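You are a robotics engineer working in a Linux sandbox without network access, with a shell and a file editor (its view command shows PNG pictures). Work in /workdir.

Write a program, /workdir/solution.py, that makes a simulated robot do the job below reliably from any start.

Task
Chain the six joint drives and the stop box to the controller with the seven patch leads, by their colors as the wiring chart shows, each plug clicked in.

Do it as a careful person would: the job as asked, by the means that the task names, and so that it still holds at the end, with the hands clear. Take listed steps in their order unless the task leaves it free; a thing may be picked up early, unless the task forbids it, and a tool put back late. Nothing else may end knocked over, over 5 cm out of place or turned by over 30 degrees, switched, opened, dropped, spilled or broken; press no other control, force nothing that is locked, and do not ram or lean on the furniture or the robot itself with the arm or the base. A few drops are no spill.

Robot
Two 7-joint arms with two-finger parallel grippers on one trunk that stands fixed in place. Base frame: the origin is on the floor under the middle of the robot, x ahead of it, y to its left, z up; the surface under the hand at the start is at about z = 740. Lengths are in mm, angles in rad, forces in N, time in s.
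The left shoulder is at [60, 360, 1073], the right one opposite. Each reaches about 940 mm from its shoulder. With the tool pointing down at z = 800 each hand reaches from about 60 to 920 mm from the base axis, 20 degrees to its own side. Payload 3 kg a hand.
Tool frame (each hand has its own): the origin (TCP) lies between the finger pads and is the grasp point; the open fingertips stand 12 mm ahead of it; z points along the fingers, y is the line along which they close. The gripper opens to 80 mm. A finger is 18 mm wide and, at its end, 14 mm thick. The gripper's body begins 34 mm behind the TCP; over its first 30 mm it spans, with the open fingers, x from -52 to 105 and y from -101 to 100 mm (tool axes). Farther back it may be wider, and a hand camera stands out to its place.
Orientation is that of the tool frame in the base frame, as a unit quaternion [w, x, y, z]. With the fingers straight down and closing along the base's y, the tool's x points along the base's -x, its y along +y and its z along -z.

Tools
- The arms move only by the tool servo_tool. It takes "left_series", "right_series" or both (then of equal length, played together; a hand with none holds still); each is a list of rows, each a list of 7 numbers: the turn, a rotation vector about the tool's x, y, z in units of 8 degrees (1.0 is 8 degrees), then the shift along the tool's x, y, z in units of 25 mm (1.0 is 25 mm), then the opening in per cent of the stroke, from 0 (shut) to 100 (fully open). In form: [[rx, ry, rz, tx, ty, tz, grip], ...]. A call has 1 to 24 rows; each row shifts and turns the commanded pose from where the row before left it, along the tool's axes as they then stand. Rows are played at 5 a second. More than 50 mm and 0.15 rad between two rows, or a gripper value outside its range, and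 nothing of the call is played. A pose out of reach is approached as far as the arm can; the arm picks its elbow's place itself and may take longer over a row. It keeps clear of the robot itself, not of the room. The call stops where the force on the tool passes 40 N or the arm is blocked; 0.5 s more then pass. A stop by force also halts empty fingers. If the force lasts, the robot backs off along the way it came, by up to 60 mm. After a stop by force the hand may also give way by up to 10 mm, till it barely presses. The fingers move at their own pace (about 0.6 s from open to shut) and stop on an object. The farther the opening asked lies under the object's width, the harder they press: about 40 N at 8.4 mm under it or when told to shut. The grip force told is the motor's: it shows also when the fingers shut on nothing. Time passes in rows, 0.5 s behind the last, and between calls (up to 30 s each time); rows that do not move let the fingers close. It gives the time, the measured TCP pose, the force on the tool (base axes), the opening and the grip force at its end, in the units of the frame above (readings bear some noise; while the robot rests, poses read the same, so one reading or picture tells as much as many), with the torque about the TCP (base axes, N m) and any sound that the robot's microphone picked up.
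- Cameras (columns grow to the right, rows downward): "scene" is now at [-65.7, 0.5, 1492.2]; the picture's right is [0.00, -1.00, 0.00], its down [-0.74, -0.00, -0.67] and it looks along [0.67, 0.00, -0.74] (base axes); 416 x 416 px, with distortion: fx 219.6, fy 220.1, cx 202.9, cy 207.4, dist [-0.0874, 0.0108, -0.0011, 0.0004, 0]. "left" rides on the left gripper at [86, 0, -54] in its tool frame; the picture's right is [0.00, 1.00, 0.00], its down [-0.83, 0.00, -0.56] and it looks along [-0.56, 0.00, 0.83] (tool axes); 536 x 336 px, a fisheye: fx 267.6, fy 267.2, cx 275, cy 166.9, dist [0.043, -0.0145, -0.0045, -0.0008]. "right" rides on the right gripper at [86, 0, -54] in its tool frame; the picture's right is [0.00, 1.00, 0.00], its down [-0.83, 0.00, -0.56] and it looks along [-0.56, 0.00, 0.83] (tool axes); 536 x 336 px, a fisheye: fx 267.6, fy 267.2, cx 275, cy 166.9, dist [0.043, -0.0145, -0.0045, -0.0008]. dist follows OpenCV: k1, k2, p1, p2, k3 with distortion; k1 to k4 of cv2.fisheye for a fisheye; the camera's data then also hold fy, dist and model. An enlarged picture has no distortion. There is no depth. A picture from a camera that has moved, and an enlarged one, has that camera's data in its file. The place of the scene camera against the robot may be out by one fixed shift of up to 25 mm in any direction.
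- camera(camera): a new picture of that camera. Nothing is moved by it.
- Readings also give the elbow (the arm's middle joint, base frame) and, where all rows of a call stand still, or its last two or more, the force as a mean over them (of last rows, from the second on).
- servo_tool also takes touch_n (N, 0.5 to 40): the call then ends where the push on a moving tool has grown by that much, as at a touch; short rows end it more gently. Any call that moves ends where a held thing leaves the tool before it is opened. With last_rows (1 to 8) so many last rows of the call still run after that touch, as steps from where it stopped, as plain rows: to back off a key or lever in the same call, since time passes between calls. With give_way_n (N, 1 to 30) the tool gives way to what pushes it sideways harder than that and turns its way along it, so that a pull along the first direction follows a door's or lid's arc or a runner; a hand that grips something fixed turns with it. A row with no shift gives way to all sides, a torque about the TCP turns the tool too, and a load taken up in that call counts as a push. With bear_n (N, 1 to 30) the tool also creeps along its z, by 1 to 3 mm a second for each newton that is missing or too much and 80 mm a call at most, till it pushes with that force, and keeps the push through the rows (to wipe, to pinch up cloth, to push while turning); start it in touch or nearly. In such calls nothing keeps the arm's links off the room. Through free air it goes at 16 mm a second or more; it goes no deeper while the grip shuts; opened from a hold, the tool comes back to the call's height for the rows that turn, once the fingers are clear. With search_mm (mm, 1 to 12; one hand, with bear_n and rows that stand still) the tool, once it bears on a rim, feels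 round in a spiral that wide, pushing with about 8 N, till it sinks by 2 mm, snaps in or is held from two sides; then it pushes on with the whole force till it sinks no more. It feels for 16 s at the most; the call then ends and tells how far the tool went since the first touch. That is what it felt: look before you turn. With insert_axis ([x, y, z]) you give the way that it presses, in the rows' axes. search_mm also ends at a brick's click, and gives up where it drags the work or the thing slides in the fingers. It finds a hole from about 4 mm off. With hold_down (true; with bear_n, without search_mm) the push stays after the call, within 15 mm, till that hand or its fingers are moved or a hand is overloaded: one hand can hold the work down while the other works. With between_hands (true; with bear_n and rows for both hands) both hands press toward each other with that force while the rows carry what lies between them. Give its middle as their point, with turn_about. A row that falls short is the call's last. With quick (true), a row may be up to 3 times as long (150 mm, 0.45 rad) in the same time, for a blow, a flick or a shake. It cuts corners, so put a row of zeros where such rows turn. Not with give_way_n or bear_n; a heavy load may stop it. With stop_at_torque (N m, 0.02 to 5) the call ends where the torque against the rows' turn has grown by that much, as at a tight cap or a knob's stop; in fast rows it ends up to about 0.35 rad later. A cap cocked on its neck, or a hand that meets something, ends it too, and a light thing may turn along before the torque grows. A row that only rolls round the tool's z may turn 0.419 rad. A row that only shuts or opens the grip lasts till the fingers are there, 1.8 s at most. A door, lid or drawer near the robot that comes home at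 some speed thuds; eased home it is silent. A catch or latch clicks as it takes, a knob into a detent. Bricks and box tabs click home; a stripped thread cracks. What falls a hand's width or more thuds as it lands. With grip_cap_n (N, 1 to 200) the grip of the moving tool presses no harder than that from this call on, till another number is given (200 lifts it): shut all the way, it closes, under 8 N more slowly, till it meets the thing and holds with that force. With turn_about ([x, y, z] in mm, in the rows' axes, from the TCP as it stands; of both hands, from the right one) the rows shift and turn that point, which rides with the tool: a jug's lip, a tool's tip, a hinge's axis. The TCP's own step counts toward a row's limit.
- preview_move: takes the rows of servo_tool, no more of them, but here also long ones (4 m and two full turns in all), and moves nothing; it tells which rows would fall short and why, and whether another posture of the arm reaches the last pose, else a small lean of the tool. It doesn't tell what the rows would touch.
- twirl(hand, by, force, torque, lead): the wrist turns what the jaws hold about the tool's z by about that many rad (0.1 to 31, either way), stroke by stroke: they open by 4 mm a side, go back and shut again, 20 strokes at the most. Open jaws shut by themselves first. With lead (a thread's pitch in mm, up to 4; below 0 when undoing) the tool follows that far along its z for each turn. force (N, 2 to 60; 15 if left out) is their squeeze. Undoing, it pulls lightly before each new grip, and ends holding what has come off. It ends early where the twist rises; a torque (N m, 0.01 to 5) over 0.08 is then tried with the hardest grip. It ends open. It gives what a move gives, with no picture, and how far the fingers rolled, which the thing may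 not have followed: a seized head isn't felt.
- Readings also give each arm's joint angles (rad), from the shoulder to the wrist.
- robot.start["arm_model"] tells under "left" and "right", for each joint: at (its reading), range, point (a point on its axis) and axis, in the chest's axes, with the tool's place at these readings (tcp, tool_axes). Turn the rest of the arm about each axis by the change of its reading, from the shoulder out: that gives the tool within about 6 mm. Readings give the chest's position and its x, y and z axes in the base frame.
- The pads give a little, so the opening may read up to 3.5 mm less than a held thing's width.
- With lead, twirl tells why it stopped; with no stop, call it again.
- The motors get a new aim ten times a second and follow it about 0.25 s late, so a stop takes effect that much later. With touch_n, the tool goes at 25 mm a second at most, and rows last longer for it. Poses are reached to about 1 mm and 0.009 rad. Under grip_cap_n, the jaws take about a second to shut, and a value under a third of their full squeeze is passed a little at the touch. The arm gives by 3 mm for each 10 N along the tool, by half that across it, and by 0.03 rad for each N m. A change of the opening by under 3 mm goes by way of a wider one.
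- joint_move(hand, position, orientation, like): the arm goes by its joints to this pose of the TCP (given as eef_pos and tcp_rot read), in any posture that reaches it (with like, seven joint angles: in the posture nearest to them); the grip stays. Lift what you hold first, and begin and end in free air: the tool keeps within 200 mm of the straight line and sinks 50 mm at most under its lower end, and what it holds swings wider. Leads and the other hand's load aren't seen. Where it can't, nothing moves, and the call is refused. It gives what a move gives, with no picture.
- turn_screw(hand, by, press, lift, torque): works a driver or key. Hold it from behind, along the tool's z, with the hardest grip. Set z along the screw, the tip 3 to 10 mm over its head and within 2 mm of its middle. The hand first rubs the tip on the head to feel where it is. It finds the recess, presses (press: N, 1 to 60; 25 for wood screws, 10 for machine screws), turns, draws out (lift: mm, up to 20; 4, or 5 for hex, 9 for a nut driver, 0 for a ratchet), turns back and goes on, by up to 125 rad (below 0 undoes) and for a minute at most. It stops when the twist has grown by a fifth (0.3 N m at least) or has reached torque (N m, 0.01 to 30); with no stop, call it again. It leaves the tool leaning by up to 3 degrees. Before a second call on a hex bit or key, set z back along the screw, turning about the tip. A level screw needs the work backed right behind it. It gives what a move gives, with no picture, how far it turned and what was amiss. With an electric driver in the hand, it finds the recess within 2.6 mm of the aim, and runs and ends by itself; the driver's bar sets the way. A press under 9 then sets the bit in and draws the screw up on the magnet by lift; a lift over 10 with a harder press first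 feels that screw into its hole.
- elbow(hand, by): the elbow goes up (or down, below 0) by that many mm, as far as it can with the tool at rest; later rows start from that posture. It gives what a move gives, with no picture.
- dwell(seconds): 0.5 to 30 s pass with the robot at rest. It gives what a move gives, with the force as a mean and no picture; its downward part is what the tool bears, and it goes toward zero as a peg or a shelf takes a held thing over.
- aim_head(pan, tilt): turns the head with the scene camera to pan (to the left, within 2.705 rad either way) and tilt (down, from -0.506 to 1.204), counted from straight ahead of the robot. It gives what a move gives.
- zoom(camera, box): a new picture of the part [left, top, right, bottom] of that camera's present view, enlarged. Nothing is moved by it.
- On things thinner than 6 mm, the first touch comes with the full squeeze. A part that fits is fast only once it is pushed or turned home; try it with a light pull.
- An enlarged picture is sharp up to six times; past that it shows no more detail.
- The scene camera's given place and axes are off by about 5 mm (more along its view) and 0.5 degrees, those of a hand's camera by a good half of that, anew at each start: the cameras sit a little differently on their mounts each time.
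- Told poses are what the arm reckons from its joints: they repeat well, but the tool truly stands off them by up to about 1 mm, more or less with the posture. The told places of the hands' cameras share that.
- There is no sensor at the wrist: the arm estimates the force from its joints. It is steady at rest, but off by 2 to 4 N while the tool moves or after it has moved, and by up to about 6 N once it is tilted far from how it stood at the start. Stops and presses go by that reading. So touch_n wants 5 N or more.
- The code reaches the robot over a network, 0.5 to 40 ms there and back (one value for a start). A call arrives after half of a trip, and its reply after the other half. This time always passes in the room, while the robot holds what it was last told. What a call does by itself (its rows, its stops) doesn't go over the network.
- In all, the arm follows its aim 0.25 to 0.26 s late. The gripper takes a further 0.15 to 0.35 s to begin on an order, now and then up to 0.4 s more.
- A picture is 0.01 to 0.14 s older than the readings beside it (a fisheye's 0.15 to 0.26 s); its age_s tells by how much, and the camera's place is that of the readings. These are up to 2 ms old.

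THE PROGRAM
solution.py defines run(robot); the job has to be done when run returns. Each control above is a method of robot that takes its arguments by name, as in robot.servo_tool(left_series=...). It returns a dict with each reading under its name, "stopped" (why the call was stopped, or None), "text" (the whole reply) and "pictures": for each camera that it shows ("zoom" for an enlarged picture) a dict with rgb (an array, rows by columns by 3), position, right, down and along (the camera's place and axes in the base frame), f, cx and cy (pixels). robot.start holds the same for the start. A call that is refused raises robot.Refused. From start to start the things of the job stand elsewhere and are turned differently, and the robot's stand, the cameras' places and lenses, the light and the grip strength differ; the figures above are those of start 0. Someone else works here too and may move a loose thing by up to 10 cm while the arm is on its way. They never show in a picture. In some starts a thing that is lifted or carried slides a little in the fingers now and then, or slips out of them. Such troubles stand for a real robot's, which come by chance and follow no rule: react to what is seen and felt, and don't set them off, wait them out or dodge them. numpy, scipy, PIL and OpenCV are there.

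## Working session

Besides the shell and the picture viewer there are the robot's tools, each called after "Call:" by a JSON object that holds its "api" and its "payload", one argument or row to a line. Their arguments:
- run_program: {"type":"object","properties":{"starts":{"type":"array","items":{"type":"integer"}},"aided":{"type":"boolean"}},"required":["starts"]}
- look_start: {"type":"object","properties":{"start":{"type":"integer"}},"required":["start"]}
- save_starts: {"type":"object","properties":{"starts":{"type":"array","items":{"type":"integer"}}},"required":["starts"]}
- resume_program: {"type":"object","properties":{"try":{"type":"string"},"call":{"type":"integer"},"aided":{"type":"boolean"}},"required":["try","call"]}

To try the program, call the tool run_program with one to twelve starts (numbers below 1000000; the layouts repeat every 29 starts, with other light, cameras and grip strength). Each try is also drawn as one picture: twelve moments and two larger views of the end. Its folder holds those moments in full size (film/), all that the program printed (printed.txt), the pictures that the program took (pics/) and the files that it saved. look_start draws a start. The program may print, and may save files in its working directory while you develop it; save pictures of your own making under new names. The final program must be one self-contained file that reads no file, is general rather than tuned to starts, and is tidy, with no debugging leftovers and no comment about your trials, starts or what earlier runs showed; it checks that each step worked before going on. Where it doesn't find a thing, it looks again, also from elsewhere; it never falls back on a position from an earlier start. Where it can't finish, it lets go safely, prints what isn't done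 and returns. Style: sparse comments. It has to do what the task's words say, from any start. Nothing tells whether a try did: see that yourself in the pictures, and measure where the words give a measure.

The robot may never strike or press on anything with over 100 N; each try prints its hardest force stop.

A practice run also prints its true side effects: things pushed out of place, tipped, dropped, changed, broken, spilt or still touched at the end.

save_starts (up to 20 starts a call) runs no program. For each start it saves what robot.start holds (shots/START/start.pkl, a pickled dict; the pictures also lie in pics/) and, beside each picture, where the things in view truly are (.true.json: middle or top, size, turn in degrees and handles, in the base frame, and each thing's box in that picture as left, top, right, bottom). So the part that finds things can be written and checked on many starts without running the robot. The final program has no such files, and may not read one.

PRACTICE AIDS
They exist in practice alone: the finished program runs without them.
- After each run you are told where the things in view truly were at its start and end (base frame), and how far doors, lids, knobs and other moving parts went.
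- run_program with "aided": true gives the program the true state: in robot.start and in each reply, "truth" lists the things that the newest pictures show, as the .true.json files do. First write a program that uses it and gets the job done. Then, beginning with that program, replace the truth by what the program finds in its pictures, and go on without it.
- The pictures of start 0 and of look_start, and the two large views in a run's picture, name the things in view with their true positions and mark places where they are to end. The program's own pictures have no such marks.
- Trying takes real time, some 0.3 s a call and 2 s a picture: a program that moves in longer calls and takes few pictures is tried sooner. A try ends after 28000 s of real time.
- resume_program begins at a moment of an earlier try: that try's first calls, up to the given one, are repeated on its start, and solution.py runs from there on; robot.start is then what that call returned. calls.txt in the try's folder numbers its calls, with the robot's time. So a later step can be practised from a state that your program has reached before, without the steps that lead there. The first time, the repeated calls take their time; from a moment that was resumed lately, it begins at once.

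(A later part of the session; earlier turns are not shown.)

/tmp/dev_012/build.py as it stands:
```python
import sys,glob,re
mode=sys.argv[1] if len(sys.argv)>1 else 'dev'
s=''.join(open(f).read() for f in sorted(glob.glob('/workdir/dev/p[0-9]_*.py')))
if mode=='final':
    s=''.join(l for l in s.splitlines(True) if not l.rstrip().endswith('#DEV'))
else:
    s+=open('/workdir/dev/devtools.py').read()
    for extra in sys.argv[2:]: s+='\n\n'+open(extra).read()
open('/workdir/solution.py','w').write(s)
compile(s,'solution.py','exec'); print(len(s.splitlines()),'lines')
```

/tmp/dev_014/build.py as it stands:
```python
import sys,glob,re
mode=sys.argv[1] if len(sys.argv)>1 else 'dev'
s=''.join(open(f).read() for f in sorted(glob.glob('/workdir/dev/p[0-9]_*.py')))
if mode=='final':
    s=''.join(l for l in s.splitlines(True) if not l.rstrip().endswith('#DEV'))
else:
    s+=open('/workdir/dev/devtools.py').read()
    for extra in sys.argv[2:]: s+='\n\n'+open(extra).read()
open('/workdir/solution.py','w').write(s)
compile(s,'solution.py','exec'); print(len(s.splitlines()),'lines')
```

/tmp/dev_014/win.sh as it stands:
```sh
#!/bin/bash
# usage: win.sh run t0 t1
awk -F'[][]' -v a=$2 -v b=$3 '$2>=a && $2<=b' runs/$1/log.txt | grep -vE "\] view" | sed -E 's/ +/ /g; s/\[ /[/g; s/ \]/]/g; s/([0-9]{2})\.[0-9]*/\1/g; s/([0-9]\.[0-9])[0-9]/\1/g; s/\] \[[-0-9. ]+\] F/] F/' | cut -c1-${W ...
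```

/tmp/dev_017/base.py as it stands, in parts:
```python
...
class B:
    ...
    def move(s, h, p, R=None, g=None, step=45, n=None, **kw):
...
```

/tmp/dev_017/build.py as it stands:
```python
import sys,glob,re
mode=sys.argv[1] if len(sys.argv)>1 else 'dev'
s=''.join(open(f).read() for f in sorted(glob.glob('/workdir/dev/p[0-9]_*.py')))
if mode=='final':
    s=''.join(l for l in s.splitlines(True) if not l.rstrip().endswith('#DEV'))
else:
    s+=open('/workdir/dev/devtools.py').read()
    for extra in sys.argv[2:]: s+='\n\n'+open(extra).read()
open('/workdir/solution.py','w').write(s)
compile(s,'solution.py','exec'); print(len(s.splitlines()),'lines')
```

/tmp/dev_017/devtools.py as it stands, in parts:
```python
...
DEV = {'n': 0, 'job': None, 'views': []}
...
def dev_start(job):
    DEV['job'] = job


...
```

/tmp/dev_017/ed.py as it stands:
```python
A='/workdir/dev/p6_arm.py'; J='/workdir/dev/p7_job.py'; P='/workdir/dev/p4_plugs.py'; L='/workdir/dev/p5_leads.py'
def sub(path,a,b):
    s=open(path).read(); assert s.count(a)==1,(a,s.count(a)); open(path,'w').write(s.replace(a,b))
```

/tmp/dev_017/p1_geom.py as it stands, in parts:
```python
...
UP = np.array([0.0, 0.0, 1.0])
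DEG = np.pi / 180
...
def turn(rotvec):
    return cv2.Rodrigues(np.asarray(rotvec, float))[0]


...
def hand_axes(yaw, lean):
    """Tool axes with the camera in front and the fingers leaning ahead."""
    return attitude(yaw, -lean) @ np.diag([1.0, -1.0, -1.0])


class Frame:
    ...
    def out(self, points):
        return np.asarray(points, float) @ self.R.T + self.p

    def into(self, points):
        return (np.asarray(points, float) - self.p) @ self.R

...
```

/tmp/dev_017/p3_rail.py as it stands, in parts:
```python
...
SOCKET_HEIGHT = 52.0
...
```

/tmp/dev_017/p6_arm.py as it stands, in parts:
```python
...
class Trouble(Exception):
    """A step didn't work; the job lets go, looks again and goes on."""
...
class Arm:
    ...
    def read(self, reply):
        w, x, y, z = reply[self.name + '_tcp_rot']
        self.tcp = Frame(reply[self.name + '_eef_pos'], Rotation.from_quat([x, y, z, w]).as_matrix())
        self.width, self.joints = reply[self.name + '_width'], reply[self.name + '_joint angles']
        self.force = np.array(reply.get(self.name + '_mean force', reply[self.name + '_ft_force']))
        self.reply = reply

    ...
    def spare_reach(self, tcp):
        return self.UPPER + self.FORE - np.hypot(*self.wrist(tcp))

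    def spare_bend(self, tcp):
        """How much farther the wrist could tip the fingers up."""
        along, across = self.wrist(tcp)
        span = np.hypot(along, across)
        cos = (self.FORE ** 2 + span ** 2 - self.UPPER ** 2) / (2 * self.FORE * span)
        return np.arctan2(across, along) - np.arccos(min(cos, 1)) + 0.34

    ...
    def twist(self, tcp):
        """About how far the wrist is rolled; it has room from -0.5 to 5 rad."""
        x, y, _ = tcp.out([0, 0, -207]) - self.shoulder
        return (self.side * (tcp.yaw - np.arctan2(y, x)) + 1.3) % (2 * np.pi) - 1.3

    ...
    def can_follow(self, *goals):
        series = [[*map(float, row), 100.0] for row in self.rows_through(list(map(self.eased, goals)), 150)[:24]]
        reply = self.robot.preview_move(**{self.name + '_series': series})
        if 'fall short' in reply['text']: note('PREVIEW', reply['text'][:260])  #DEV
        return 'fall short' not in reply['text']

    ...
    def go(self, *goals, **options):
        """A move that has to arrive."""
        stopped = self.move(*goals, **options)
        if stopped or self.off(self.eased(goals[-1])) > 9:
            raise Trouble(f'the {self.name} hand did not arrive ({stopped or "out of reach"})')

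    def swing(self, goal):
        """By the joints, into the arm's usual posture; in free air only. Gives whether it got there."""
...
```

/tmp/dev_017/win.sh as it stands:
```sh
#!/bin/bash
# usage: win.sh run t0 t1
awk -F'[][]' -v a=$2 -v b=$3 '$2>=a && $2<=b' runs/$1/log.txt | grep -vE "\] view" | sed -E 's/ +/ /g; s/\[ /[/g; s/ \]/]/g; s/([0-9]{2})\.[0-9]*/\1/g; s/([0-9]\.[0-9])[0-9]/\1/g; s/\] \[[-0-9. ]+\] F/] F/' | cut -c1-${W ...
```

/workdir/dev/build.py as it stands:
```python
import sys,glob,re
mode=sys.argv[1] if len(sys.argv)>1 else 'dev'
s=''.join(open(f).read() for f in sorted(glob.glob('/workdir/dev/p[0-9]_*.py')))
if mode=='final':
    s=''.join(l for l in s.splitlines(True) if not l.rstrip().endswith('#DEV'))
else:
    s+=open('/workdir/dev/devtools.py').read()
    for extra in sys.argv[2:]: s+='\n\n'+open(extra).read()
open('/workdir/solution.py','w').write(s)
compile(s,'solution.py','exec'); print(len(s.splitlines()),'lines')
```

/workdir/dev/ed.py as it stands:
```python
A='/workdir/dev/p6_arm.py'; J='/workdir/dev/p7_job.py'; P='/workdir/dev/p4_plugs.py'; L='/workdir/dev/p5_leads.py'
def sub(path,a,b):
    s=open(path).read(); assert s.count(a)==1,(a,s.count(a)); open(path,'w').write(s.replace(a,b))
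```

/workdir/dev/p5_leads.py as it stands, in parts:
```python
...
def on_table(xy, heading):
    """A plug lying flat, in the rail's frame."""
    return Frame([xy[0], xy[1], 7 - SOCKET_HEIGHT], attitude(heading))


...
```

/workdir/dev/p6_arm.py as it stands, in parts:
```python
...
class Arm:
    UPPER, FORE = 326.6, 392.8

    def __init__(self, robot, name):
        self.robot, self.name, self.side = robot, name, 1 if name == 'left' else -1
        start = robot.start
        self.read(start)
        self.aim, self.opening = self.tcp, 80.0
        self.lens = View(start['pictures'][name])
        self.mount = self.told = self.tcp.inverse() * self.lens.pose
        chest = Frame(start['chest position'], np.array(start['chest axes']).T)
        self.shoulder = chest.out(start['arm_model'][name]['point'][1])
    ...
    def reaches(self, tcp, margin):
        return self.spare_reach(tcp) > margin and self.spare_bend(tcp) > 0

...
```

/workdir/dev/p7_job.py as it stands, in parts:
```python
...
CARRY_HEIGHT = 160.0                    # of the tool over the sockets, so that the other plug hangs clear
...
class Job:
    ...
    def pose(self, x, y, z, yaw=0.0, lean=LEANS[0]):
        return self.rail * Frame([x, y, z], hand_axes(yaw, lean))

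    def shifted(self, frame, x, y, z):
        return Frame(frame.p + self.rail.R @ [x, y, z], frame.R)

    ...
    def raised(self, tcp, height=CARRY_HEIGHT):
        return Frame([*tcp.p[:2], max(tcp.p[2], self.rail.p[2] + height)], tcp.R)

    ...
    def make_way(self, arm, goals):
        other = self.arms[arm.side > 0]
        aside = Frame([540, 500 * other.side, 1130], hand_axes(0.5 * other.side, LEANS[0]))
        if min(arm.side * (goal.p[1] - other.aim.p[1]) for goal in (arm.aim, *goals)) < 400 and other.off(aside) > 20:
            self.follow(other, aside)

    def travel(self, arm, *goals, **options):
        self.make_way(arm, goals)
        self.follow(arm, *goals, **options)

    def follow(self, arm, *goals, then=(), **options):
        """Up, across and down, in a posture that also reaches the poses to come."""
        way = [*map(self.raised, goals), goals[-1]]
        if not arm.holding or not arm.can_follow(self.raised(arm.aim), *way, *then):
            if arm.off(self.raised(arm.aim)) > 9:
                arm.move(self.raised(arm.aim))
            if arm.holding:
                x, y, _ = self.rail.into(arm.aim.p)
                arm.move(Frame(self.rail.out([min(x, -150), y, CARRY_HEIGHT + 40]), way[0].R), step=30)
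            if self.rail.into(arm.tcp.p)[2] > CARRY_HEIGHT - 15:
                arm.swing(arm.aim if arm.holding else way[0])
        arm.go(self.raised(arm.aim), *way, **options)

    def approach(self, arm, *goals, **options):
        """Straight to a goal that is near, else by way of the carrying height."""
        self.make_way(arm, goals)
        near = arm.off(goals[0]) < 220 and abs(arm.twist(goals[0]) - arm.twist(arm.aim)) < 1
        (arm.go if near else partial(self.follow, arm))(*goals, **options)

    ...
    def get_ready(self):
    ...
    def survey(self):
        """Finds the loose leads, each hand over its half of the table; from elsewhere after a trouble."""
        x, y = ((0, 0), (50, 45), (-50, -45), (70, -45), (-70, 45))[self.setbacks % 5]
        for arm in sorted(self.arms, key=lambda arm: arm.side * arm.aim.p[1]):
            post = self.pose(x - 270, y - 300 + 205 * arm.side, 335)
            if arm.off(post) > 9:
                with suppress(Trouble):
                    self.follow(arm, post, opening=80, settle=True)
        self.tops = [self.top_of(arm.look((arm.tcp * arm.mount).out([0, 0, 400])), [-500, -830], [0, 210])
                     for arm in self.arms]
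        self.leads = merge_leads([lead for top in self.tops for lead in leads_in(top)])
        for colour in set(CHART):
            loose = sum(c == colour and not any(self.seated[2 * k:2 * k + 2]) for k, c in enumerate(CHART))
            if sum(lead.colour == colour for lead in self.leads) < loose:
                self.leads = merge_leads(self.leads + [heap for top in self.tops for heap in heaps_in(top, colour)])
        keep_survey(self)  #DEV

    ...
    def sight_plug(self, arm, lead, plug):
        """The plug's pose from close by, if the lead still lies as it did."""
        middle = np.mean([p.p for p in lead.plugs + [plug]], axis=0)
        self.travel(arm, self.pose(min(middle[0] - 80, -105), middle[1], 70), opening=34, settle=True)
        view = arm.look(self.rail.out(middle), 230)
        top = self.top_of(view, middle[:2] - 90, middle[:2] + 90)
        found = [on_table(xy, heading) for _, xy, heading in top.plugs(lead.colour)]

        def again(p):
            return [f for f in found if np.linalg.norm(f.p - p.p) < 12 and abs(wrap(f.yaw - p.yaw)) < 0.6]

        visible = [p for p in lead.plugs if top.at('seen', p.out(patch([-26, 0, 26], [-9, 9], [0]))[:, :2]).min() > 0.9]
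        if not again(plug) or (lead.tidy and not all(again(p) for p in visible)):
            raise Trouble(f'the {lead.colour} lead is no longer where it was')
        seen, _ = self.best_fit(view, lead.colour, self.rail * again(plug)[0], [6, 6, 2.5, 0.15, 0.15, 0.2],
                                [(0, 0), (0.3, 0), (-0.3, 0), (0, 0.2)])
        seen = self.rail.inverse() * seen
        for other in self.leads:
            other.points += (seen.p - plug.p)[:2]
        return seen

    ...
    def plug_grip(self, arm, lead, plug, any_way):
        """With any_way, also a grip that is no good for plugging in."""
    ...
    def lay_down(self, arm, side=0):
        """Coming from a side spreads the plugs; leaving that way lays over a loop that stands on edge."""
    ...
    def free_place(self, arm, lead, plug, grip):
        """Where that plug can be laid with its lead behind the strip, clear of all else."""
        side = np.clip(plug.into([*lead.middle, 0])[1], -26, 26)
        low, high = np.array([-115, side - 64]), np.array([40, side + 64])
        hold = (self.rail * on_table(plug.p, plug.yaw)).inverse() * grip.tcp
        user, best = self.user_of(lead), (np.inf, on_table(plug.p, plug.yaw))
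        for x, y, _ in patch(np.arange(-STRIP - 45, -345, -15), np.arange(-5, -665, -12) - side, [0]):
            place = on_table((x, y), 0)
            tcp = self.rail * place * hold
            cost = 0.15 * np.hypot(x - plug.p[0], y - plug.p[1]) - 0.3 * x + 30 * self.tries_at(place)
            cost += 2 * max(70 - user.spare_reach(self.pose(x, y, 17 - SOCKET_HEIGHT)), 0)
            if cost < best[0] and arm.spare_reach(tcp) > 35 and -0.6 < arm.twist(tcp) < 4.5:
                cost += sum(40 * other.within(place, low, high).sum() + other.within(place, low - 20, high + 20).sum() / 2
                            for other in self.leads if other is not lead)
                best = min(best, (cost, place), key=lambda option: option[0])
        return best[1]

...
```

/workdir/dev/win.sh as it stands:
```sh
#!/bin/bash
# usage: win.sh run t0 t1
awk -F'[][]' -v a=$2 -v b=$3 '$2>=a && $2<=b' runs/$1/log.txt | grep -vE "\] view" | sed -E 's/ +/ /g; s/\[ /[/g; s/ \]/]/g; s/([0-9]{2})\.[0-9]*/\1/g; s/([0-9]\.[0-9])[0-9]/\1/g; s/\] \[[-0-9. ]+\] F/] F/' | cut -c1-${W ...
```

Call:
{"api": "run_program", "payload": {
  "starts": [0,1,3,4,5,7],
  "aided": true
}}

```text
start 0: the program ran to its end; ended at 639 s after 340 calls; force stops 0; side effects: none; picture: runs/019_start0/film.png
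truly, at the start (base frame, mm): red patch lead middle [573.0, 53.0, 743.0]; red plug middle [644.0, 70.0, 747.0], turned -97.0 degrees; red plug middle [638.0, 20.0, 747.0], turned -97.0 degrees; blue patch lead middle [584.0, 254.0, 743.0]; blue plug middle [652.0, 282.0, 747.0], turned -87.0 degrees; blue plug middle [655.0, 232.0, 747.0], turned -87.0 degrees; blue patch lead middle [596.0, -54.0, 743.0]; blue plug middle [664.0, -26.0, 747.0], turned -87.0 degrees; blue plug middle [666.0, -76.0, 747.0], turned -87.0 degrees; blue patch lead middle [650.0, -264.0, 743.0]; blue plug middle [724.0, -267.0, 747.0], turned -112.0 degrees; blue plug middle [705.0, -313.0, 747.0], turned -112.0 degrees; yellow patch lead middle [660.0, 354.0, 743.0]; yellow plug middle [714.0, 405.0, 747.0], turned -66.0 degrees; yellow plug middle [734.0, 359.0, 747.0], turned -66.0 degrees; yellow patch lead middle [663.0, 84.0, 745.0]
truly, at the end (base frame, mm): red patch lead middle [573.0, 53.0, 743.0]; red plug middle [644.0, 70.0, 747.0], turned -97.0 degrees; red plug middle [638.0, 20.0, 747.0], turned -97.0 degrees; blue patch lead middle [584.0, 254.0, 743.0]; blue plug middle [652.0, 282.0, 747.0], turned -87.0 degrees; blue plug middle [655.0, 232.0, 747.0], turned -87.0 degrees; blue patch lead middle [596.0, -54.0, 743.0]; blue plug middle [664.0, -26.0, 747.0], turned -87.0 degrees; blue plug middle [666.0, -76.0, 747.0], turned -87.0 degrees; blue patch lead middle [650.0, -264.0, 743.0]; blue plug middle [724.0, -267.0, 747.0], turned -112.0 degrees; blue plug middle [705.0, -313.0, 747.0], turned -112.0 degrees; yellow patch lead middle [660.0, 354.0, 743.0]; yellow plug middle [714.0, 405.0, 747.0], turned -66.0 degrees; yellow plug middle [734.0, 359.0, 747.0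], turned -66.0 degrees; yellow patch lead middle [663.0, 84.0, 745.0]

start 1: the program ran to its end; ended at 484 s after 270 calls; force stops 0; side effects: none; picture: runs/019_start1/film.png
truly, at the start (base frame, mm): red patch lead middle [638.0, 10.0, 743.0]; red plug middle [707.0, 36.0, 747.0], turned -89.0 degrees; red plug middle [707.0, -14.0, 747.0], turned -89.0 degrees; blue patch lead middle [581.0, 234.0, 744.0]; blue plug middle [655.0, 231.0, 747.0], turned -112.0 degrees; blue plug middle [636.0, 185.0, 747.0], turned -112.0 degrees; blue patch lead middle [687.0, -146.0, 743.0]; blue plug middle [756.0, -121.0, 747.0], turned -90.0 degrees; blue plug middle [757.0, -171.0, 747.0], turned -90.0 degrees; blue patch lead middle [663.0, -281.0, 743.0]; blue plug middle [735.0, -266.0, 747.0], turned -98.0 degrees; blue plug middle [728.0, -316.0, 747.0], turned -98.0 degrees; yellow patch lead middle [651.0, 232.0, 743.0]; yellow plug middle [706.0, 282.0, 747.0], turned -68.0 degrees; yellow plug middle [724.0, 235.0, 747.0], turned -68.0 degrees; yellow patch lead middle [675.0, 146.0, 743.0]
truly, at the end (base frame, mm): red patch lead middle [638.0, 10.0, 743.0]; red plug middle [707.0, 36.0, 747.0], turned -89.0 degrees; red plug middle [707.0, -14.0, 747.0], turned -89.0 degrees; blue patch lead middle [581.0, 234.0, 744.0]; blue plug middle [655.0, 231.0, 747.0], turned -112.0 degrees; blue plug middle [636.0, 185.0, 747.0], turned -112.0 degrees; blue patch lead middle [687.0, -146.0, 743.0]; blue plug middle [756.0, -121.0, 747.0], turned -90.0 degrees; blue plug middle [757.0, -171.0, 747.0], turned -90.0 degrees; blue patch lead middle [663.0, -281.0, 743.0]; blue plug middle [735.0, -266.0, 747.0], turned -98.0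 degrees; blue plug middle [728.0, -316.0, 747.0], turned -98.0 degrees; yellow patch lead middle [651.0, 232.0, 743.0]; yellow plug middle [706.0, 282.0, 747.0], turned -68.0 degrees; yellow plug middle [724.0, 235.0, 747.0], turned -68.0 degrees; yellow patch lead middle [675.0, 146.0, 743.0]

start 3: the program ran to its end; ended at 643 s after 342 calls; force stops 0; side effects: none; picture: runs/019_start3/film.png
truly, at the start (base frame, mm): red patch lead middle [629.0, -150.0, 743.0]; red plug middle [693.0, -135.0, 747.0], turned -84.0 degrees; red plug middle [698.0, -185.0, 747.0], turned -84.0 degrees; blue patch lead middle [633.0, -6.0, 743.0]; blue plug middle [704.0, 11.0, 747.0], turned -96.0 degrees; blue plug middle [699.0, -39.0, 747.0], turned -96.0 degrees; blue patch lead middle [523.0, -206.0, 743.0]; blue plug middle [590.0, -174.0, 747.0], turned -85.0 degrees; blue plug middle [595.0, -224.0, 747.0], turned -85.0 degrees; blue patch lead middle [569.0, -376.0, 743.0]; blue plug middle [641.0, -362.0, 747.0], turned -98.0 degrees; blue plug middle [633.0, -411.0, 747.0], turned -98.0 degrees; yellow patch lead middle [543.0, 199.0, 743.0]; yellow plug middle [606.0, 237.0, 747.0], turned -79.0 degrees; yellow plug middle [616.0, 188.0, 747.0], turned -79.0 degrees; yellow patch lead middle [633.0, 85.0, 743.0]
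truly, at the end (base frame, mm): red patch lead middle [629.0, -150.0, 743.0]; red plug middle [693.0, -135.0, 747.0], turned -84.0 degrees; red plug middle [698.0, -185.0, 747.0], turned -84.0 degrees; blue patch lead middle [633.0, -6.0, 743.0]; blue plug middle [704.0, 11.0, 747.0], turned -96.0 degrees; blue plug middle [699.0, -39.0, 747.0], turned -96.0 degrees; blue patch lead middle [523.0, -206.0, 743.0]; blue plug middle [590.0, -174.0, 747.0], turned -85.0 degrees; blue plug middle [595.0, -224.0, 747.0], turned -85.0 degrees; blue patch lead middle [569.0, -376.0, 743.0]; blue plug middle [641.0, -362.0, 747.0], turned -98.0 degrees; blue plug middle [633.0, -411.0, 747.0], turned -98.0 degrees; yellow patch lead middle [543.0, 199.0, 743.0]; yellow plug middle [606.0, 237.0, 747.0], turned -79.0 degrees; yellow plug middle [616.0, 188.0, 747.0], turned -79.0 degrees; yellow patch lead middle [633.0, 85.0, 743.0]

start 4: the program ran to its end; ended at 562 s after 312 calls; force stops 0; side effects: none; picture: runs/019_start4/film.png
truly, at the start (base frame, mm): red patch lead middle [616.0, -93.0, 743.0]; red plug middle [687.0, -74.0, 747.0], turned -95.0 degrees; red plug middle [682.0, -124.0, 747.0], turned -95.0 degrees; blue patch lead middle [545.0, 118.0, 743.0]; blue plug middle [618.0, 110.0, 747.0], turned -116.0 degrees; blue plug middle [596.0, 65.0, 747.0], turned -116.0 degrees; blue patch lead middle [563.0, -195.0, 743.0]; blue plug middle [632.0, -168.0, 747.0], turned -88.0 degrees; blue plug middle [633.0, -218.0, 747.0], turned -88.0 degrees; blue patch lead middle [621.0, -365.0, 743.0]; blue plug middle [695.0, -370.0, 747.0], turned -114.0 degrees; blue plug middle [674.0, -416.0, 747.0], turned -114.0 degrees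; yellow patch lead middle [641.0, 227.0, 743.0]; yellow plug middle [715.0, 226.0, 747.0], turned -111.0 degrees; yellow plug middle [697.0, 179.0, 747.0], turned -111.0 degrees; yellow patch lead middle [659.0, 89.0, 743.0]
truly, at the end (base frame, mm): red patch lead middle [616.0, -93.0, 743.0]; red plug middle [687.0, -74.0, 747.0], turned -95.0 degrees; red plug middle [682.0, -124.0, 747.0], turned -95.0 degrees; blue patch lead middle [545.0, 118.0, 743.0]; blue plug middle [618.0, 110.0, 747.0], turned -116.0 degrees; blue plug middle [596.0, 65.0, 747.0], turned -116.0 degrees; blue patch lead middle [563.0, -195.0, 743.0]; blue plug middle [632.0, -168.0, 747.0], turned -88.0 degrees; blue plug middle [633.0, -218.0, 747.0], turned -88.0 degrees; blue patch lead middle [621.0, -365.0, 743.0]; blue plug middle [695.0, -370.0, 747.0], turned -114.0 degrees; blue plug middle [674.0, -416.0, 747.0], turned -114.0 degrees; yellow patch lead middle [641.0, 227.0, 743.0]; yellow plug middle [715.0, 226.0, 747.0], turned -111.0 degrees; yellow plug middle [697.0, 179.0, 747.0], turned -111.0 degrees; yellow patch lead middle [659.0, 89.0, 743.0]

start 5: the program ran to its end; ended at 319 s after 192 calls; force stops 0; side effects: none; picture: runs/019_start5/film.png
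truly, at the start (base frame, mm): red patch lead middle [590.0, -96.0, 743.0]; red plug middle [662.0, -78.0, 747.0], turned -96.0 degrees; red plug middle [656.0, -128.0, 747.0], turned -96.0 degrees; blue patch lead middle [677.0, 130.0, 743.0]; blue plug middle [750.0, 139.0, 747.0], turned -103.0 degrees; blue plug middle [739.0, 90.0, 747.0], turned -102.0 degrees; blue patch lead middle [590.0, -196.0, 743.0]; blue plug middle [661.0, -174.0, 747.0], turned -93.0 degrees; blue plug middle [658.0, -224.0, 747.0], turned -93.0 degrees; blue patch lead middle [661.0, -382.0, 743.0]; blue plug middle [731.0, -406.0, 747.0], turned -128.0 degrees; blue plug middle [699.0, -445.0, 747.0], turned -128.0 degrees; yellow patch lead middle [577.0, 220.0, 743.0]; yellow plug middle [651.0, 214.0, 747.0], turned -115.0 degrees; yellow plug middle [629.0, 169.0, 747.0], turned -114.0 degrees; yellow patch lead middle [597.0, 14.0, 743.0]
truly, at the end (base frame, mm): red patch lead middle [590.0, -96.0, 743.0]; red plug middle [662.0, -78.0, 747.0], turned -96.0 degrees; red plug middle [656.0, -128.0, 747.0], turned -96.0 degrees; blue patch lead middle [677.0, 130.0, 743.0]; blue plug middle [750.0, 139.0, 747.0], turned -103.0 degrees; blue plug middle [739.0, 90.0, 747.0], turned -102.0 degrees; blue patch lead middle [590.0, -196.0, 743.0]; blue plug middle [661.0, -174.0, 747.0], turned -93.0 degrees; blue plug middle [658.0, -224.0, 747.0], turned -93.0 degrees; blue patch lead middle [661.0, -382.0, 743.0]; blue plug middle [731.0, -406.0, 747.0], turned -128.0 degrees; blue plug middle [699.0, -445.0, 747.0], turned -128.0 degrees; yellow patch lead middle [577.0, 220.0, 743.0]; yellow plug middle [651.0, 214.0, 747.0], turned -115.0 degrees; yellow plug middle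 [629.0, 169.0, 747.0], turned -114.0 degrees; yellow patch lead middle [597.0, 14.0, 743.0]

start 7: the program ran to its end; ended at 630 s after 340 calls; force stops 0; side effects: none; picture: runs/019_start7/film.png
truly, at the start (base frame, mm): red patch lead middle [677.0, -222.0, 743.0]; red plug middle [733.0, -175.0, 747.0], turned -70.0 degrees; red plug middle [750.0, -222.0, 747.0], turned -70.0 degrees; blue patch lead middle [584.0, 61.0, 743.0]; blue plug middle [652.0, 89.0, 747.0], turned -87.0 degrees; blue plug middle [655.0, 39.0, 747.0], turned -87.0 degrees; blue patch lead middle [602.0, -235.0, 743.0]; blue plug middle [674.0, -217.0, 747.0], turned -95.0 degrees; blue plug middle [669.0, -267.0, 747.0], turned -95.0 degrees; blue patch lead middle [668.0, -501.0, 743.0]; blue plug middle [724.0, -453.0, 747.0], turned -70.0 degrees; blue plug middle [741.0, -500.0, 747.0], turned -70.0 degrees; yellow patch lead middle [694.0, 70.0, 744.0]; yellow plug middle [741.0, 66.0, 747.0], turned -89.0 degrees; yellow plug middle [742.0, 16.0, 747.0], turned -89.0 degrees; yellow patch lead middle [616.0, -127.0, 743.0]
truly, at the end (base frame, mm): red patch lead middle [677.0, -222.0, 743.0]; red plug middle [733.0, -175.0, 747.0], turned -70.0 degrees; red plug middle [750.0, -222.0, 747.0], turned -70.0 degrees; blue patch lead middle [584.0, 61.0, 743.0]; blue plug middle [652.0, 89.0, 747.0], turned -87.0 degrees; blue plug middle [655.0, 39.0, 747.0], turned -87.0 degrees; blue patch lead middle [602.0, -235.0, 743.0]; blue plug middle [674.0, -217.0, 747.0], turned -95.0 degrees; blue plug middle [669.0, -267.0, 747.0], turned -95.0 degrees; blue patch lead middle [668.0, -501.0, 743.0]; blue plug middle [724.0, -453.0, 747.0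], turned -70.0 degrees; blue plug middle [741.0, -500.0, 747.0], turned -70.0 degrees; yellow patch lead middle [694.0, 70.0, 744.0]; yellow plug middle [741.0, 66.0, 747.0], turned -89.0 degrees; yellow plug middle [742.0, 16.0, 747.0], turned -89.0 degrees; yellow patch lead middle [616.0, -127.0, 743.0]
```

```bash
cd /workdir; for d in runs/019_*; do echo $d $(grep -c . $d/flip.txt) A $(grep -cE "A [^|]*FLIP" $d/flip.txt) B $(grep -cE "B [^|]*FLIP" $d/flip.txt) C $(grep -cE "C [^|]*FLIP" $d/flip.txt) fail $(grep -c FAIL $d/flip.txt); done; cat runs/019_*/flip.txt | grep -E "FLIP|FAIL" | grep -vE "FAIL.*FAIL.*FAIL" | sed 's/yaw //; s/lean //' | head -30; grep -hE "refused" runs/019_*/log.txt | cut -c10-100 | sort | uniq -c; grep -nE "refused" runs/019_start5/log.txt | head -1
```

```text
runs/019_start0 16 A 2 B 0 C 1 fail 2
runs/019_start1 16 A 0 B 0 C 0 fail 7
runs/019_start3 16 A 1 B 0 C 0 fail 3
runs/019_start4 16 A 1 B 0 C 1 fail 4
runs/019_start5 16 A 1 B 0 C 0 fail 12
runs/019_start7 16 A 0 B 0 C 0 fail 2
l 501 344 -15 22 sr 404 sb 0.09 | A -2.0 -2.5,0.1 > -2.7,-0.4 FLIP | B -0.1 -0.0,-0.5 > -1.0,0.3 | C -2.1 -2.6,0.1 > -1.2,0.4
l 472 367 -13 22 sr 430 sb 0.03 | A FAIL 951 | B -0.2 -2.2,0.5 > -1.2,0.4 | C FAIL 953
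l 455 289 7 22 sr 439 sb 0.03 | A FAIL 871 | B -0.4 -2.5,0.1 > -1.0,0.3 | C FAIL 870
l 530 347 -23 32 sr 384 sb -0.04 | A -1.8 -2.5,0.2 > -2.3,-0.3 FLIP | B 0.0 -0.3,-0.6 > -1.1,0.1 | C -1.9 -2.5,0.2 > -2.2,-0.4 FLIP
l 462 366 4 22 sr 439 sb -0.02 | A FAIL 963 | B -0.4 -0.4,-0.6 > 0.2,0.1 | C FAIL 963
l 450 288 -5 32 sr 445 sb -0.35 | A FAIL 872 | B -0.4 -2.6,0.1 > -1.0,0.3 | C FAIL 942
l 468 364 1 22 sr 435 sb -0.01 | A FAIL 960 | B -0.3 -0.3,-0.6 > 0.4,0.1 | C FAIL 958
l 466 454 -4 22 sr 425 sb 0.06 | A FAIL 941 | B -0.2 -2.1,0.4 > -1.2,0.4 | C FAIL 944
l 553 288 -15 32 sr 362 sb -0.09 | A -1.5 -2.6,0.2 > -2.4,-0.3 FLIP | B -0.1 -0.1,-0.5 > -0.9,0.0 | C -1.5 -2.6,0.2 > -1.4,0.2
l 441 348 -6 22 sr 457 sb -0.07 | A FAIL 910 | B -0.5 -0.4,-0.6 > -0.1,0.2 | C -2.5 -2.6,0.1 > -0.5,0.2
l 476 461 -15 22 sr 412 sb 0.17 | A -0.7 -1.0,-0.5 > -2.5,-0.5 FLIP | B -0.0 -0.3,-0.4 > -0.8,0.3 | C -0.7 -0.9,-0.5 > -2.5,-0.5 FLIP
l 487 349 3 22 sr 418 sb 0.04 | A -2.3 -2.6,0.1 > -0.9,0.2 | B FAIL 887 | C -2.3 -2.6,0.1 > -0.6,0.1
r 442 392 -9 32 sr 457 sb -0.32 | A -2.3 -2.3,0.3 > -2.6,-0.4 FLIP | B FAIL 863 | C FAIL 864
r 471 316 -4 22 sr 430 sb 0.00 | A FAIL 950 | B -0.3 -0.2,-0.5 > 0.5,0.1 | C FAIL 949
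r 460 304 3 22 sr 437 sb 0.00 | A FAIL 961 | B -0.4 -2.6,0.1 > -0.9,0.2 | C FAIL 961
     16 swing refused it found no way there; nothing moved
22:[  30.0] swing refused it found no way there; nothing moved
```

```bash
cd /workdir; sed 's/yaw //; s/lean //' runs/019_start5/flip.txt | cut -c1-110 | head -7; grep -nE "refused|STOP" runs/019_start5/log.txt | cut -c1-60 | head -4; W=140 dev/win.sh 019_start5 24 36; echo; t=$(grep -E "refused" runs/019_start5/log.txt | sed -n 2p | tr -d '[]' | awk '{print int($1)}'); W=140 dev/win.sh 019_start5 $((t-14)) $((t+6))
```

```text
r 461 359 9 22 sr 440 sb -0.01 | A FAIL 964 | B FAIL 874 | C FAIL 965
r 590 353 13 22 sr 324 sb 0.28 | A 0.6 0.5,-0.3 > 0.1,0.2 | B 0.2 0.2,-0.3 > -0.1,0.2 | C 0.6 0.4,-0.3 > 0.1,0
r 518 373 -9 22 sr 390 sb 0.12 | A -0.3 -0.3,-0.4 > -0.9,0.2 | B 0.1 0.0,-0.4 > -0.8,0.2 | C -0.3 -0.4,-0.5 > 
r 543 464 23 22 sr 358 sb 0.20 | A 0.1 -2.0,0.5 > -1.1,0.4 | B 0.3 0.4,-0.4 > 0.3,0.1 | C 0.2 -2.0,0.5 > -1.0,
r 514 324 17 22 sr 390 sb 0.17 | A -2.0 -2.1,0.2 > -0.5,0.2 | B -0.0 -0.2,-0.4 > 0.1,0.2 | C -2.1 -2.1,0.2 > -
r 442 392 -9 32 sr 457 sb -0.32 | A -2.3 -2.3,0.3 > -2.6,-0.4 FLIP | B FAIL 863 | C FAIL 864
r 593 288 2 22 sr 318 sb 0.28 | A FAIL 867 | B FAIL 867 | C FAIL 867
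22:[  30.0] swing refused it found no way there; nothing mov
34:[  52.1] swing refused it found no way there; nothing mov
134:[ 257.8] right STOP stopped in row 1 (right hand): the a
135:[ 258.9] right STOP stopped in row 1 (right hand): the a
[25] left swing [539 500 1130] 0.8 [0.1 -0.3 -0.3 2.4 -0.3 0.7 -2.6] None
[26] left at [540 500 1130] err [-0.2 0.5 0.1] F [1.6 0.5 0.3] w 20 j [0.1 -0.3 -0.3 2.4 -0.3 0.7 -2.6] 
[28] right swing [521 -250 1127] 1.0 [0.2 -0.4 -0.0 2.5 -0.1 0.7 -2.7] None
[30] right at [521 -250 1126] err [-0.2 -0.0 -0.8] F [-1. -0.4 -1.] w 20 j [0.2 -0.4 -0.0 2.5 -0.1 0.7 -2.7] 
[30] swing refused it found no way there; nothing moved
[32] right at [385 -375 861] err [9.7 10 102] F [-0.2 1.4 -0.5] w 34 j [0.6 -0.8 -0.9 3.0 -1.1 0.6 -2.4] 
[35] right swing [521 -250 1127] 1.1 [0.2 -0.4 -0.0 2.4 -0.1 0.7 -2.7] None

[39] right at [415 -375 861] err [0.2 0.2 0.2] F [0.0 0.6 -0.1] w 34 j [0.5 -0.1 -0.7 2.9 -0.3 0.1 -2.9] 
[41] right at [461 -358 793] err [0.4 0.1 0.7] F [-0.8 1.8 -0.2] w 34 j [0.8 0.5 -0.8 2.8 -0.6 -0.5 -2.2] 
[42] right at [461 -358 771] err [0.0 -0.3 0.4] F [-0.8 0.8 0.1] w 34 j [0.5 0.5 -0.5 2.8 -0.3 -0.5 -2.5] 
[44] right at [461 -358 951] err [-0.7 0.2 -77] F [0. 1.5 0.3] w 34 j [1.5 0.0 -1.4 2.9 0.3 -0.2 -3.2] 
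[46] right at [460 -358 951] err [0.9 0.3 0.3] F [-0.6 1.6 -0.5] w 34 j [2.4 0.4 -2.2 2.8 0.8 0.2 -3.5] 
[50] right swing [521 -250 1126] 1.0 [0.2 -0.4 -0.0 2.5 -0.1 0.7 -2.7] None
[52] right at [521 -250 1126] err [-0.0 -0.0 0.5] F [-0.4 1. -0.2] w 34 j [0.2 -0.4 -0.0 2.4 -0.1 0.7 -2.7] 
[52] swing refused it found no way there; nothing moved
[54] right at [385 -375 861] err [9.4 8.2 102] F [-0.3 1.5 0.1] w 34 j [0.5 -0.8 -0.9 3.0 -1.1 0.6 -2.4] 
[56] right swing [522 -250 1127] 0.7 [0.2 -0.4 -0.0 2.5 -0.1 0.7 -2.7] None
[57] right at [521 -250 1126] err [-0.0 0.2 -0.0] F [0.3 0.8 0.3] w 34 j [0.2 -0.4 -0.0 2.5 -0.1 0.7 -2.7] 
```

```bash
cd /workdir; W=170 dev/win.sh 019_start5 244 264; cat runs/019_*/flip.txt | awk '{print $2,$3,$7,$9,$0}' | awk '$4>=415' | grep -cE "A FAIL"; cat runs/019_*/flip.txt | grep -vE "FAIL.*FAIL.*FAIL" | awk '{sr=int($9/20)*20; n[sr]++; if($0~/A FAIL|A [^|]*FLIP/)a[sr]++; if($0~/B FAIL|B [^|]*FLIP/)b[sr]++} END{for(k in n)print k,n[k],a[k]+0,b[k]+0}' | sort -n
```

```text
[245] right swing [522 -251 1127] 0.9 [0.2 -0.4 -0.0 2.5 -0.1 0.7 -2.7] None
[246] right at [521 -250 1126] err [0.1 0.4 0.0] F [-1.6 0.8 -1.2] w 34 j [0.2 -0.4 -0.0 2.5 -0.1 0.7 -2.7] 
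[248] right swing [395 -408 951] 0.9 [0.3 -0.6 -0.6 2.9 -0.5 0.6 -2.9] None
[250] right at [395 -408 861] err [-0.6 -0.0 -0.0] F [0.6 1.2 -0.8] w 34 j [0.4 -0.1 -0.7 2.9 -0.5 0.2 -2.9] 
[253] right at [441 -391 793] err [-0.6 -0.6 -1.2] F [-0.7 0.4 1.] w 34 j [2.4 -0.4 -2.6 2.9 0.1 -0.5 -3.6] 
[254] right at [441 -391 771] err [-1.1 -0.0 -0.1] F [0. 2. 1.2] w 34 j [2.5 -0.4 -2.6 2.8 0.1 -0.5 -3.6] 
[256] right at [441 -391 951] err [-0.6 -0.5 -88] F [-0.3 1.9 -0.9] w 34 j [1.8 -0.0 -2.1 2.9 -0.6 -0.2 -2.9] 
[257] right STOP stopped in row 1 (right hand): the arm was blocked (arm near the robot's body); the commanded pose is now the measured one [441 -390 863] [0.1 1.7 0.2] w
[258] right STOP stopped in row 1 (right hand): the arm was blocked (arm near the robot's body); the commanded pose is now the measured one [442 -390 864] [-1.1 0.7 -0.7]
[260] right STOP stopped in row 1 (right hand): the arm was blocked (arm near the robot's body); the commanded pose is now the measured one [442 -389 865] [-0.9 1. 0.4] w
[261] right STOP stopped in row 1 (right hand): the arm was blocked (arm near the robot's body); the commanded pose is now the measured one [443 -389 867] [-0.1 1.6 1.] w
[262] right STOP stopped in row 1 (right hand): the arm was blocked (arm near the robot's body); the commanded pose is now the measured one [443 -388 867] [-1.3 2. -0.5] 
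[263] right STOP stopped in row 1 (right hand): the arm was blocked (arm near the robot's body); the commanded pose is now the measured one [443 -389 867] [-0.2 1.7 0.] w
17
280 1 0 0
300 12 0 0
320 19 0 0
340 7 0 0
360 5 1 0
380 7 1 0
400 11 2 1
420 10 7 0
440 5 3 1
```

```bash
cd /workdir; python3 - <<'E'
exec(open('/workdir/dev/ed.py').read())
sub(A,"""    UPPER, FORE = 326.6, 392.8
""","""    UPPER, FORE = 326.6, 392.8
    CRAMPED = 395.0    # spare reach at which the arm is folded too far to work
""")
sub(A,"return self.spare_reach(tcp) > margin and self.spare_bend(tcp) > 0","return margin < self.spare_reach(tcp) < self.CRAMPED and self.spare_bend(tcp) > 0")
sub(J,"""        self.travel(arm, self.pose(min(middle[0] - 80, -105), middle[1], 70), opening=34, settle=True)
""","""        for back, lean in ((80, 22), (50, 8), (25, -5)):
            post = self.pose(min(middle[0] - back, -105), middle[1], 70, 0, lean * DEG)
            if arm.spare_reach(post) < arm.CRAMPED - 15:
                break
        self.travel(arm, post, opening=34, settle=True)
""")
sub(J,"""            cost += 2 * max(70 - user.spare_reach(self.pose(x, y, 17 - SOCKET_HEIGHT)), 0)
            if cost < best[0] and arm.spare_reach(tcp) > 35 and -0.6 < arm.twist(tcp) < 4.5:
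""","""            spare = user.spare_reach(self.pose(x, y, 17 - SOCKET_HEIGHT))
            cost += 2 * max(70 - spare, spare + 40 - user.CRAMPED, 0)
            if cost < best[0] and 35 < arm.spare_reach(tcp) < arm.CRAMPED and -0.6 < arm.twist(tcp) < 4.5:
""")
sub(J,"""            if self.rail.into(arm.tcp.p)[2] > CARRY_HEIGHT - 15:
                arm.swing(arm.aim if arm.holding else way[0])
""","""            high = self.rail.into(arm.tcp.p)[2] > CARRY_HEIGHT - 15
            if not (high and arm.swing(arm.aim if arm.holding else way[0])) and arm.holding:
                raise Trouble(f'the {arm.name} arm found no way to carry the lead')
""")
sub(J,"""            with suppress(Trouble):
                if arm.holding and self.refuge:
                    self.lay_down(arm)
""","""            with suppress(Trouble):
                if arm.holding and self.refuge:
                    self.lay_down(arm)
            if arm.holding and self.refuge:
                x, y, z = self.rail.into(arm.tcp.p)
                arm.move(*(Frame(self.rail.out([min(x, -100), y, height]), arm.tcp.R)
                           for height in (z, 22 - SOCKET_HEIGHT)), step=12, touch_n=10)
""")
E
grep -nE " 25[6-9]\.| 260\." runs/019_start5/calls.txt | cut -c1-100
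cat > dev/t_free.py <<'E'
def run(robot):
    class Fake: pass
    DEV['job'] = None
    arm = Arm.__new__(Arm); arm.robot, arm.name, arm.side = robot, 'right', -1
    arm.read(robot.start); arm.aim, arm.opening = arm.tcp, 34
    arm.shoulder = np.array([60, -360, 1073.]); arm.posture = [0.1, -0.3, 0, 2.3, 0, 0.6, -2.9]
    print(arm.tcp.p, arm.joints)
    print('fwd', arm.move(Frame(arm.tcp.p + [60, 0, 0], arm.tcp.R), step=20), arm.tcp.p, arm.joints)
    print('fwd up', arm.move(Frame(arm.tcp.p + [60, 0, 40], arm.tcp.R), step=20), arm.tcp.p, arm.joints)
    print('swing', arm.swing(Frame([540, -400, 1130], hand_axes(0, 0.38))), arm.tcp.p, arm.joints)
E
python3 dev/build.py dev dev/t_free.py
```

```text
128:128 256.3 s servo_tool
129:129 257.8 s servo_tool
130:130 258.9 s servo_tool
131:131 260.0 s servo_tool
1450 lines
```

Call:
{"api": "resume_program", "payload": {
  "try": "019_start5",
  "call": 129,
  "aided": true
}}

```text
start 5: the program ran to its end; ended at 264 s after 3 calls; force stops 0; side effects: none; picture: runs/020_start5/film.png
truly, at the start (base frame, mm): red patch lead middle [590.0, -96.0, 743.0]; red plug middle [662.0, -78.0, 747.0], turned -96.0 degrees; red plug middle [656.0, -128.0, 747.0], turned -96.0 degrees; blue patch lead middle [677.0, 130.0, 743.0]; blue plug middle [750.0, 139.0, 747.0], turned -103.0 degrees; blue plug middle [739.0, 90.0, 747.0], turned -102.0 degrees; blue patch lead middle [590.0, -196.0, 743.0]; blue plug middle [661.0, -174.0, 747.0], turned -93.0 degrees; blue plug middle [658.0, -224.0, 747.0], turned -93.0 degrees; blue patch lead middle [661.0, -382.0, 743.0]; blue plug middle [731.0, -406.0, 747.0], turned -128.0 degrees; blue plug middle [699.0, -445.0, 747.0], turned -128.0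 degrees; yellow patch lead middle [577.0, 220.0, 743.0]; yellow plug middle [651.0, 214.0, 747.0], turned -115.0 degrees; yellow plug middle [629.0, 169.0, 747.0], turned -114.0 degrees; yellow patch lead middle [597.0, 14.0, 743.0]
truly, at the end (base frame, mm): red patch lead middle [590.0, -96.0, 743.0]; red plug middle [662.0, -78.0, 747.0], turned -96.0 degrees; red plug middle [656.0, -128.0, 747.0], turned -96.0 degrees; blue patch lead middle [677.0, 130.0, 743.0]; blue plug middle [750.0, 139.0, 747.0], turned -103.0 degrees; blue plug middle [739.0, 90.0, 747.0], turned -102.0 degrees; blue patch lead middle [590.0, -196.0, 743.0]; blue plug middle [661.0, -174.0, 747.0], turned -93.0 degrees; blue plug middle [658.0, -224.0, 747.0], turned -93.0 degrees; blue patch lead middle [661.0, -382.0, 743.0]; blue plug middle [731.0, -406.0, 747.0], turned -128.0 degrees; blue plug middle [699.0, -445.0, 747.0], turned -128.0 degrees; yellow patch lead middle [577.0, 220.0, 743.0]; yellow plug middle [651.0, 214.0, 747.0], turned -115.0 degrees; yellow plug middle [629.0, 169.0, 747.0], turned -114.0 degrees; yellow patch lead middle [597.0, 14.0, 743.0]
[ 441.1 -391.4  952.5] [0.688, -0.606, -1.052, 2.902, -1.044, 0.379, -2.723]
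fwd None [ 501.2 -391.1  952.8] [0.956, -0.433, -1.22, 2.738, -0.894, 0.302, -2.78]
fwd up None [ 561.8 -390.5  992.8] [1.161, -0.431, -1.311, 2.548, -0.733, 0.426, -2.875]
swing True [ 540.4 -399.9 1129.7] [0.171, -0.436, -0.248, 2.478, -0.12, 0.71, -3.14]
```

```bash
cd /workdir; python3 - <<'E'
exec(open('/workdir/dev/ed.py').read())
sub(J,"""            high = self.rail.into(arm.tcp.p)[2] > CARRY_HEIGHT - 15
            if not (high and arm.swing(arm.aim if arm.holding else way[0])) and arm.holding:
""","""            x, _, z = self.rail.into(arm.tcp.p)
            free = z > (45 if x < -250 and not arm.holding else CARRY_HEIGHT - 15)
            if not (free and arm.swing(arm.aim if arm.holding else way[0])) and arm.holding:
""")
E
cat > dev/t_flip.py <<'E'
def run(robot):
    job = Job(robot)
    dev_start(job)
    job.get_ready()
    rng = np.random.default_rng(int(abs(robot.start['left_eef_pos'][0] * 1000 + robot.start['right_eef_pos'][1] * 77)))
    arm = job.arms[int(rng.integers(2))]
    job.make_way(arm, [Frame([500, 0, 900], np.eye(3))])
    for k in range(40):
        X, Y = rng.uniform(400, 600), arm.side * rng.uniform(220, 500)
        x, y, _ = job.rail.into([X, Y, 0])
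        plug = on_table((x, y), rng.uniform(-35, 35) * DEG)
        g = job.plug_grip(arm, None, plug, False)
        kind = 'ins'
        if not g:
            g, kind = job.plug_grip(arm, None, plug, True), 'any'
        out = f'{arm.name[0]} {X:.0f} {abs(Y):.0f} yaw {arm.side * plug.yaw / DEG:.0f} '
        if not g:
            out += 'NOGRIP'
        else:
            grip = job.shifted(g.tcp, 0, 0, 14)
            out += f'{kind} lean {np.arccos(-grip.R[2, 2]) / DEG:.0f} tw {arm.twist(grip):.1f} sr {arm.spare_reach(g.tcp):.0f} '
            try:
                stage = 'post'
                job.follow(arm, job.pose(-270, job.rail.into([0, 250 * arm.side, 0])[1], 335))
                for back, lean in ((80, 22), (50, 8), (25, -5)):
                    post = job.pose(x - back, y - 17, 70, 0, lean * DEG)
                    if arm.spare_reach(post) < arm.CRAMPED - 15:
                        break
                out += f'look {lean} '
                stage = 'look'
                job.follow(arm, post, opening=34, settle=True)
                stage = 'down'
                job.approach(arm, job.shifted(grip, 0, 0, 57), job.shifted(grip, 0, 0, 22), step=30)
                arm.go(grip, step=5, touch_n=14)
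                j1 = arm.joints[4:6]
                clear = job.shifted(arm.aim, 0, 0, 12)
                stage = 'lift'
                arm.go(clear, job.raised(clear), step=25)
                out += f'{j1[0]:.1f},{j1[1]:.1f} > {arm.joints[4]:.1f},{arm.joints[5]:.1f} j1 {arm.joints[0]:.1f}' + ' FLIP' * (arm.joints[5] < 0 and arm.joints[4] < -1.6)
                goal = Frame([*job.rail.out([-60 if kind == 'ins' else -190, 0, 0])[:1], 100 * arm.side, 952], turn(-UP * plug.yaw) @ grip.R)
                out += '' if arm.can_follow(arm.aim, goal, job.shifted(goal, 0, 0, -150)) else ' SHORT'
            except Trouble as t:
                out += f'FAIL {stage} {arm.tcp.p[2]:.0f}'
        with open('flip.txt', 'a') as f:
            print(out, file=f)
E
python3 dev/build.py dev dev/t_flip.py
```

```text
1486 lines
```

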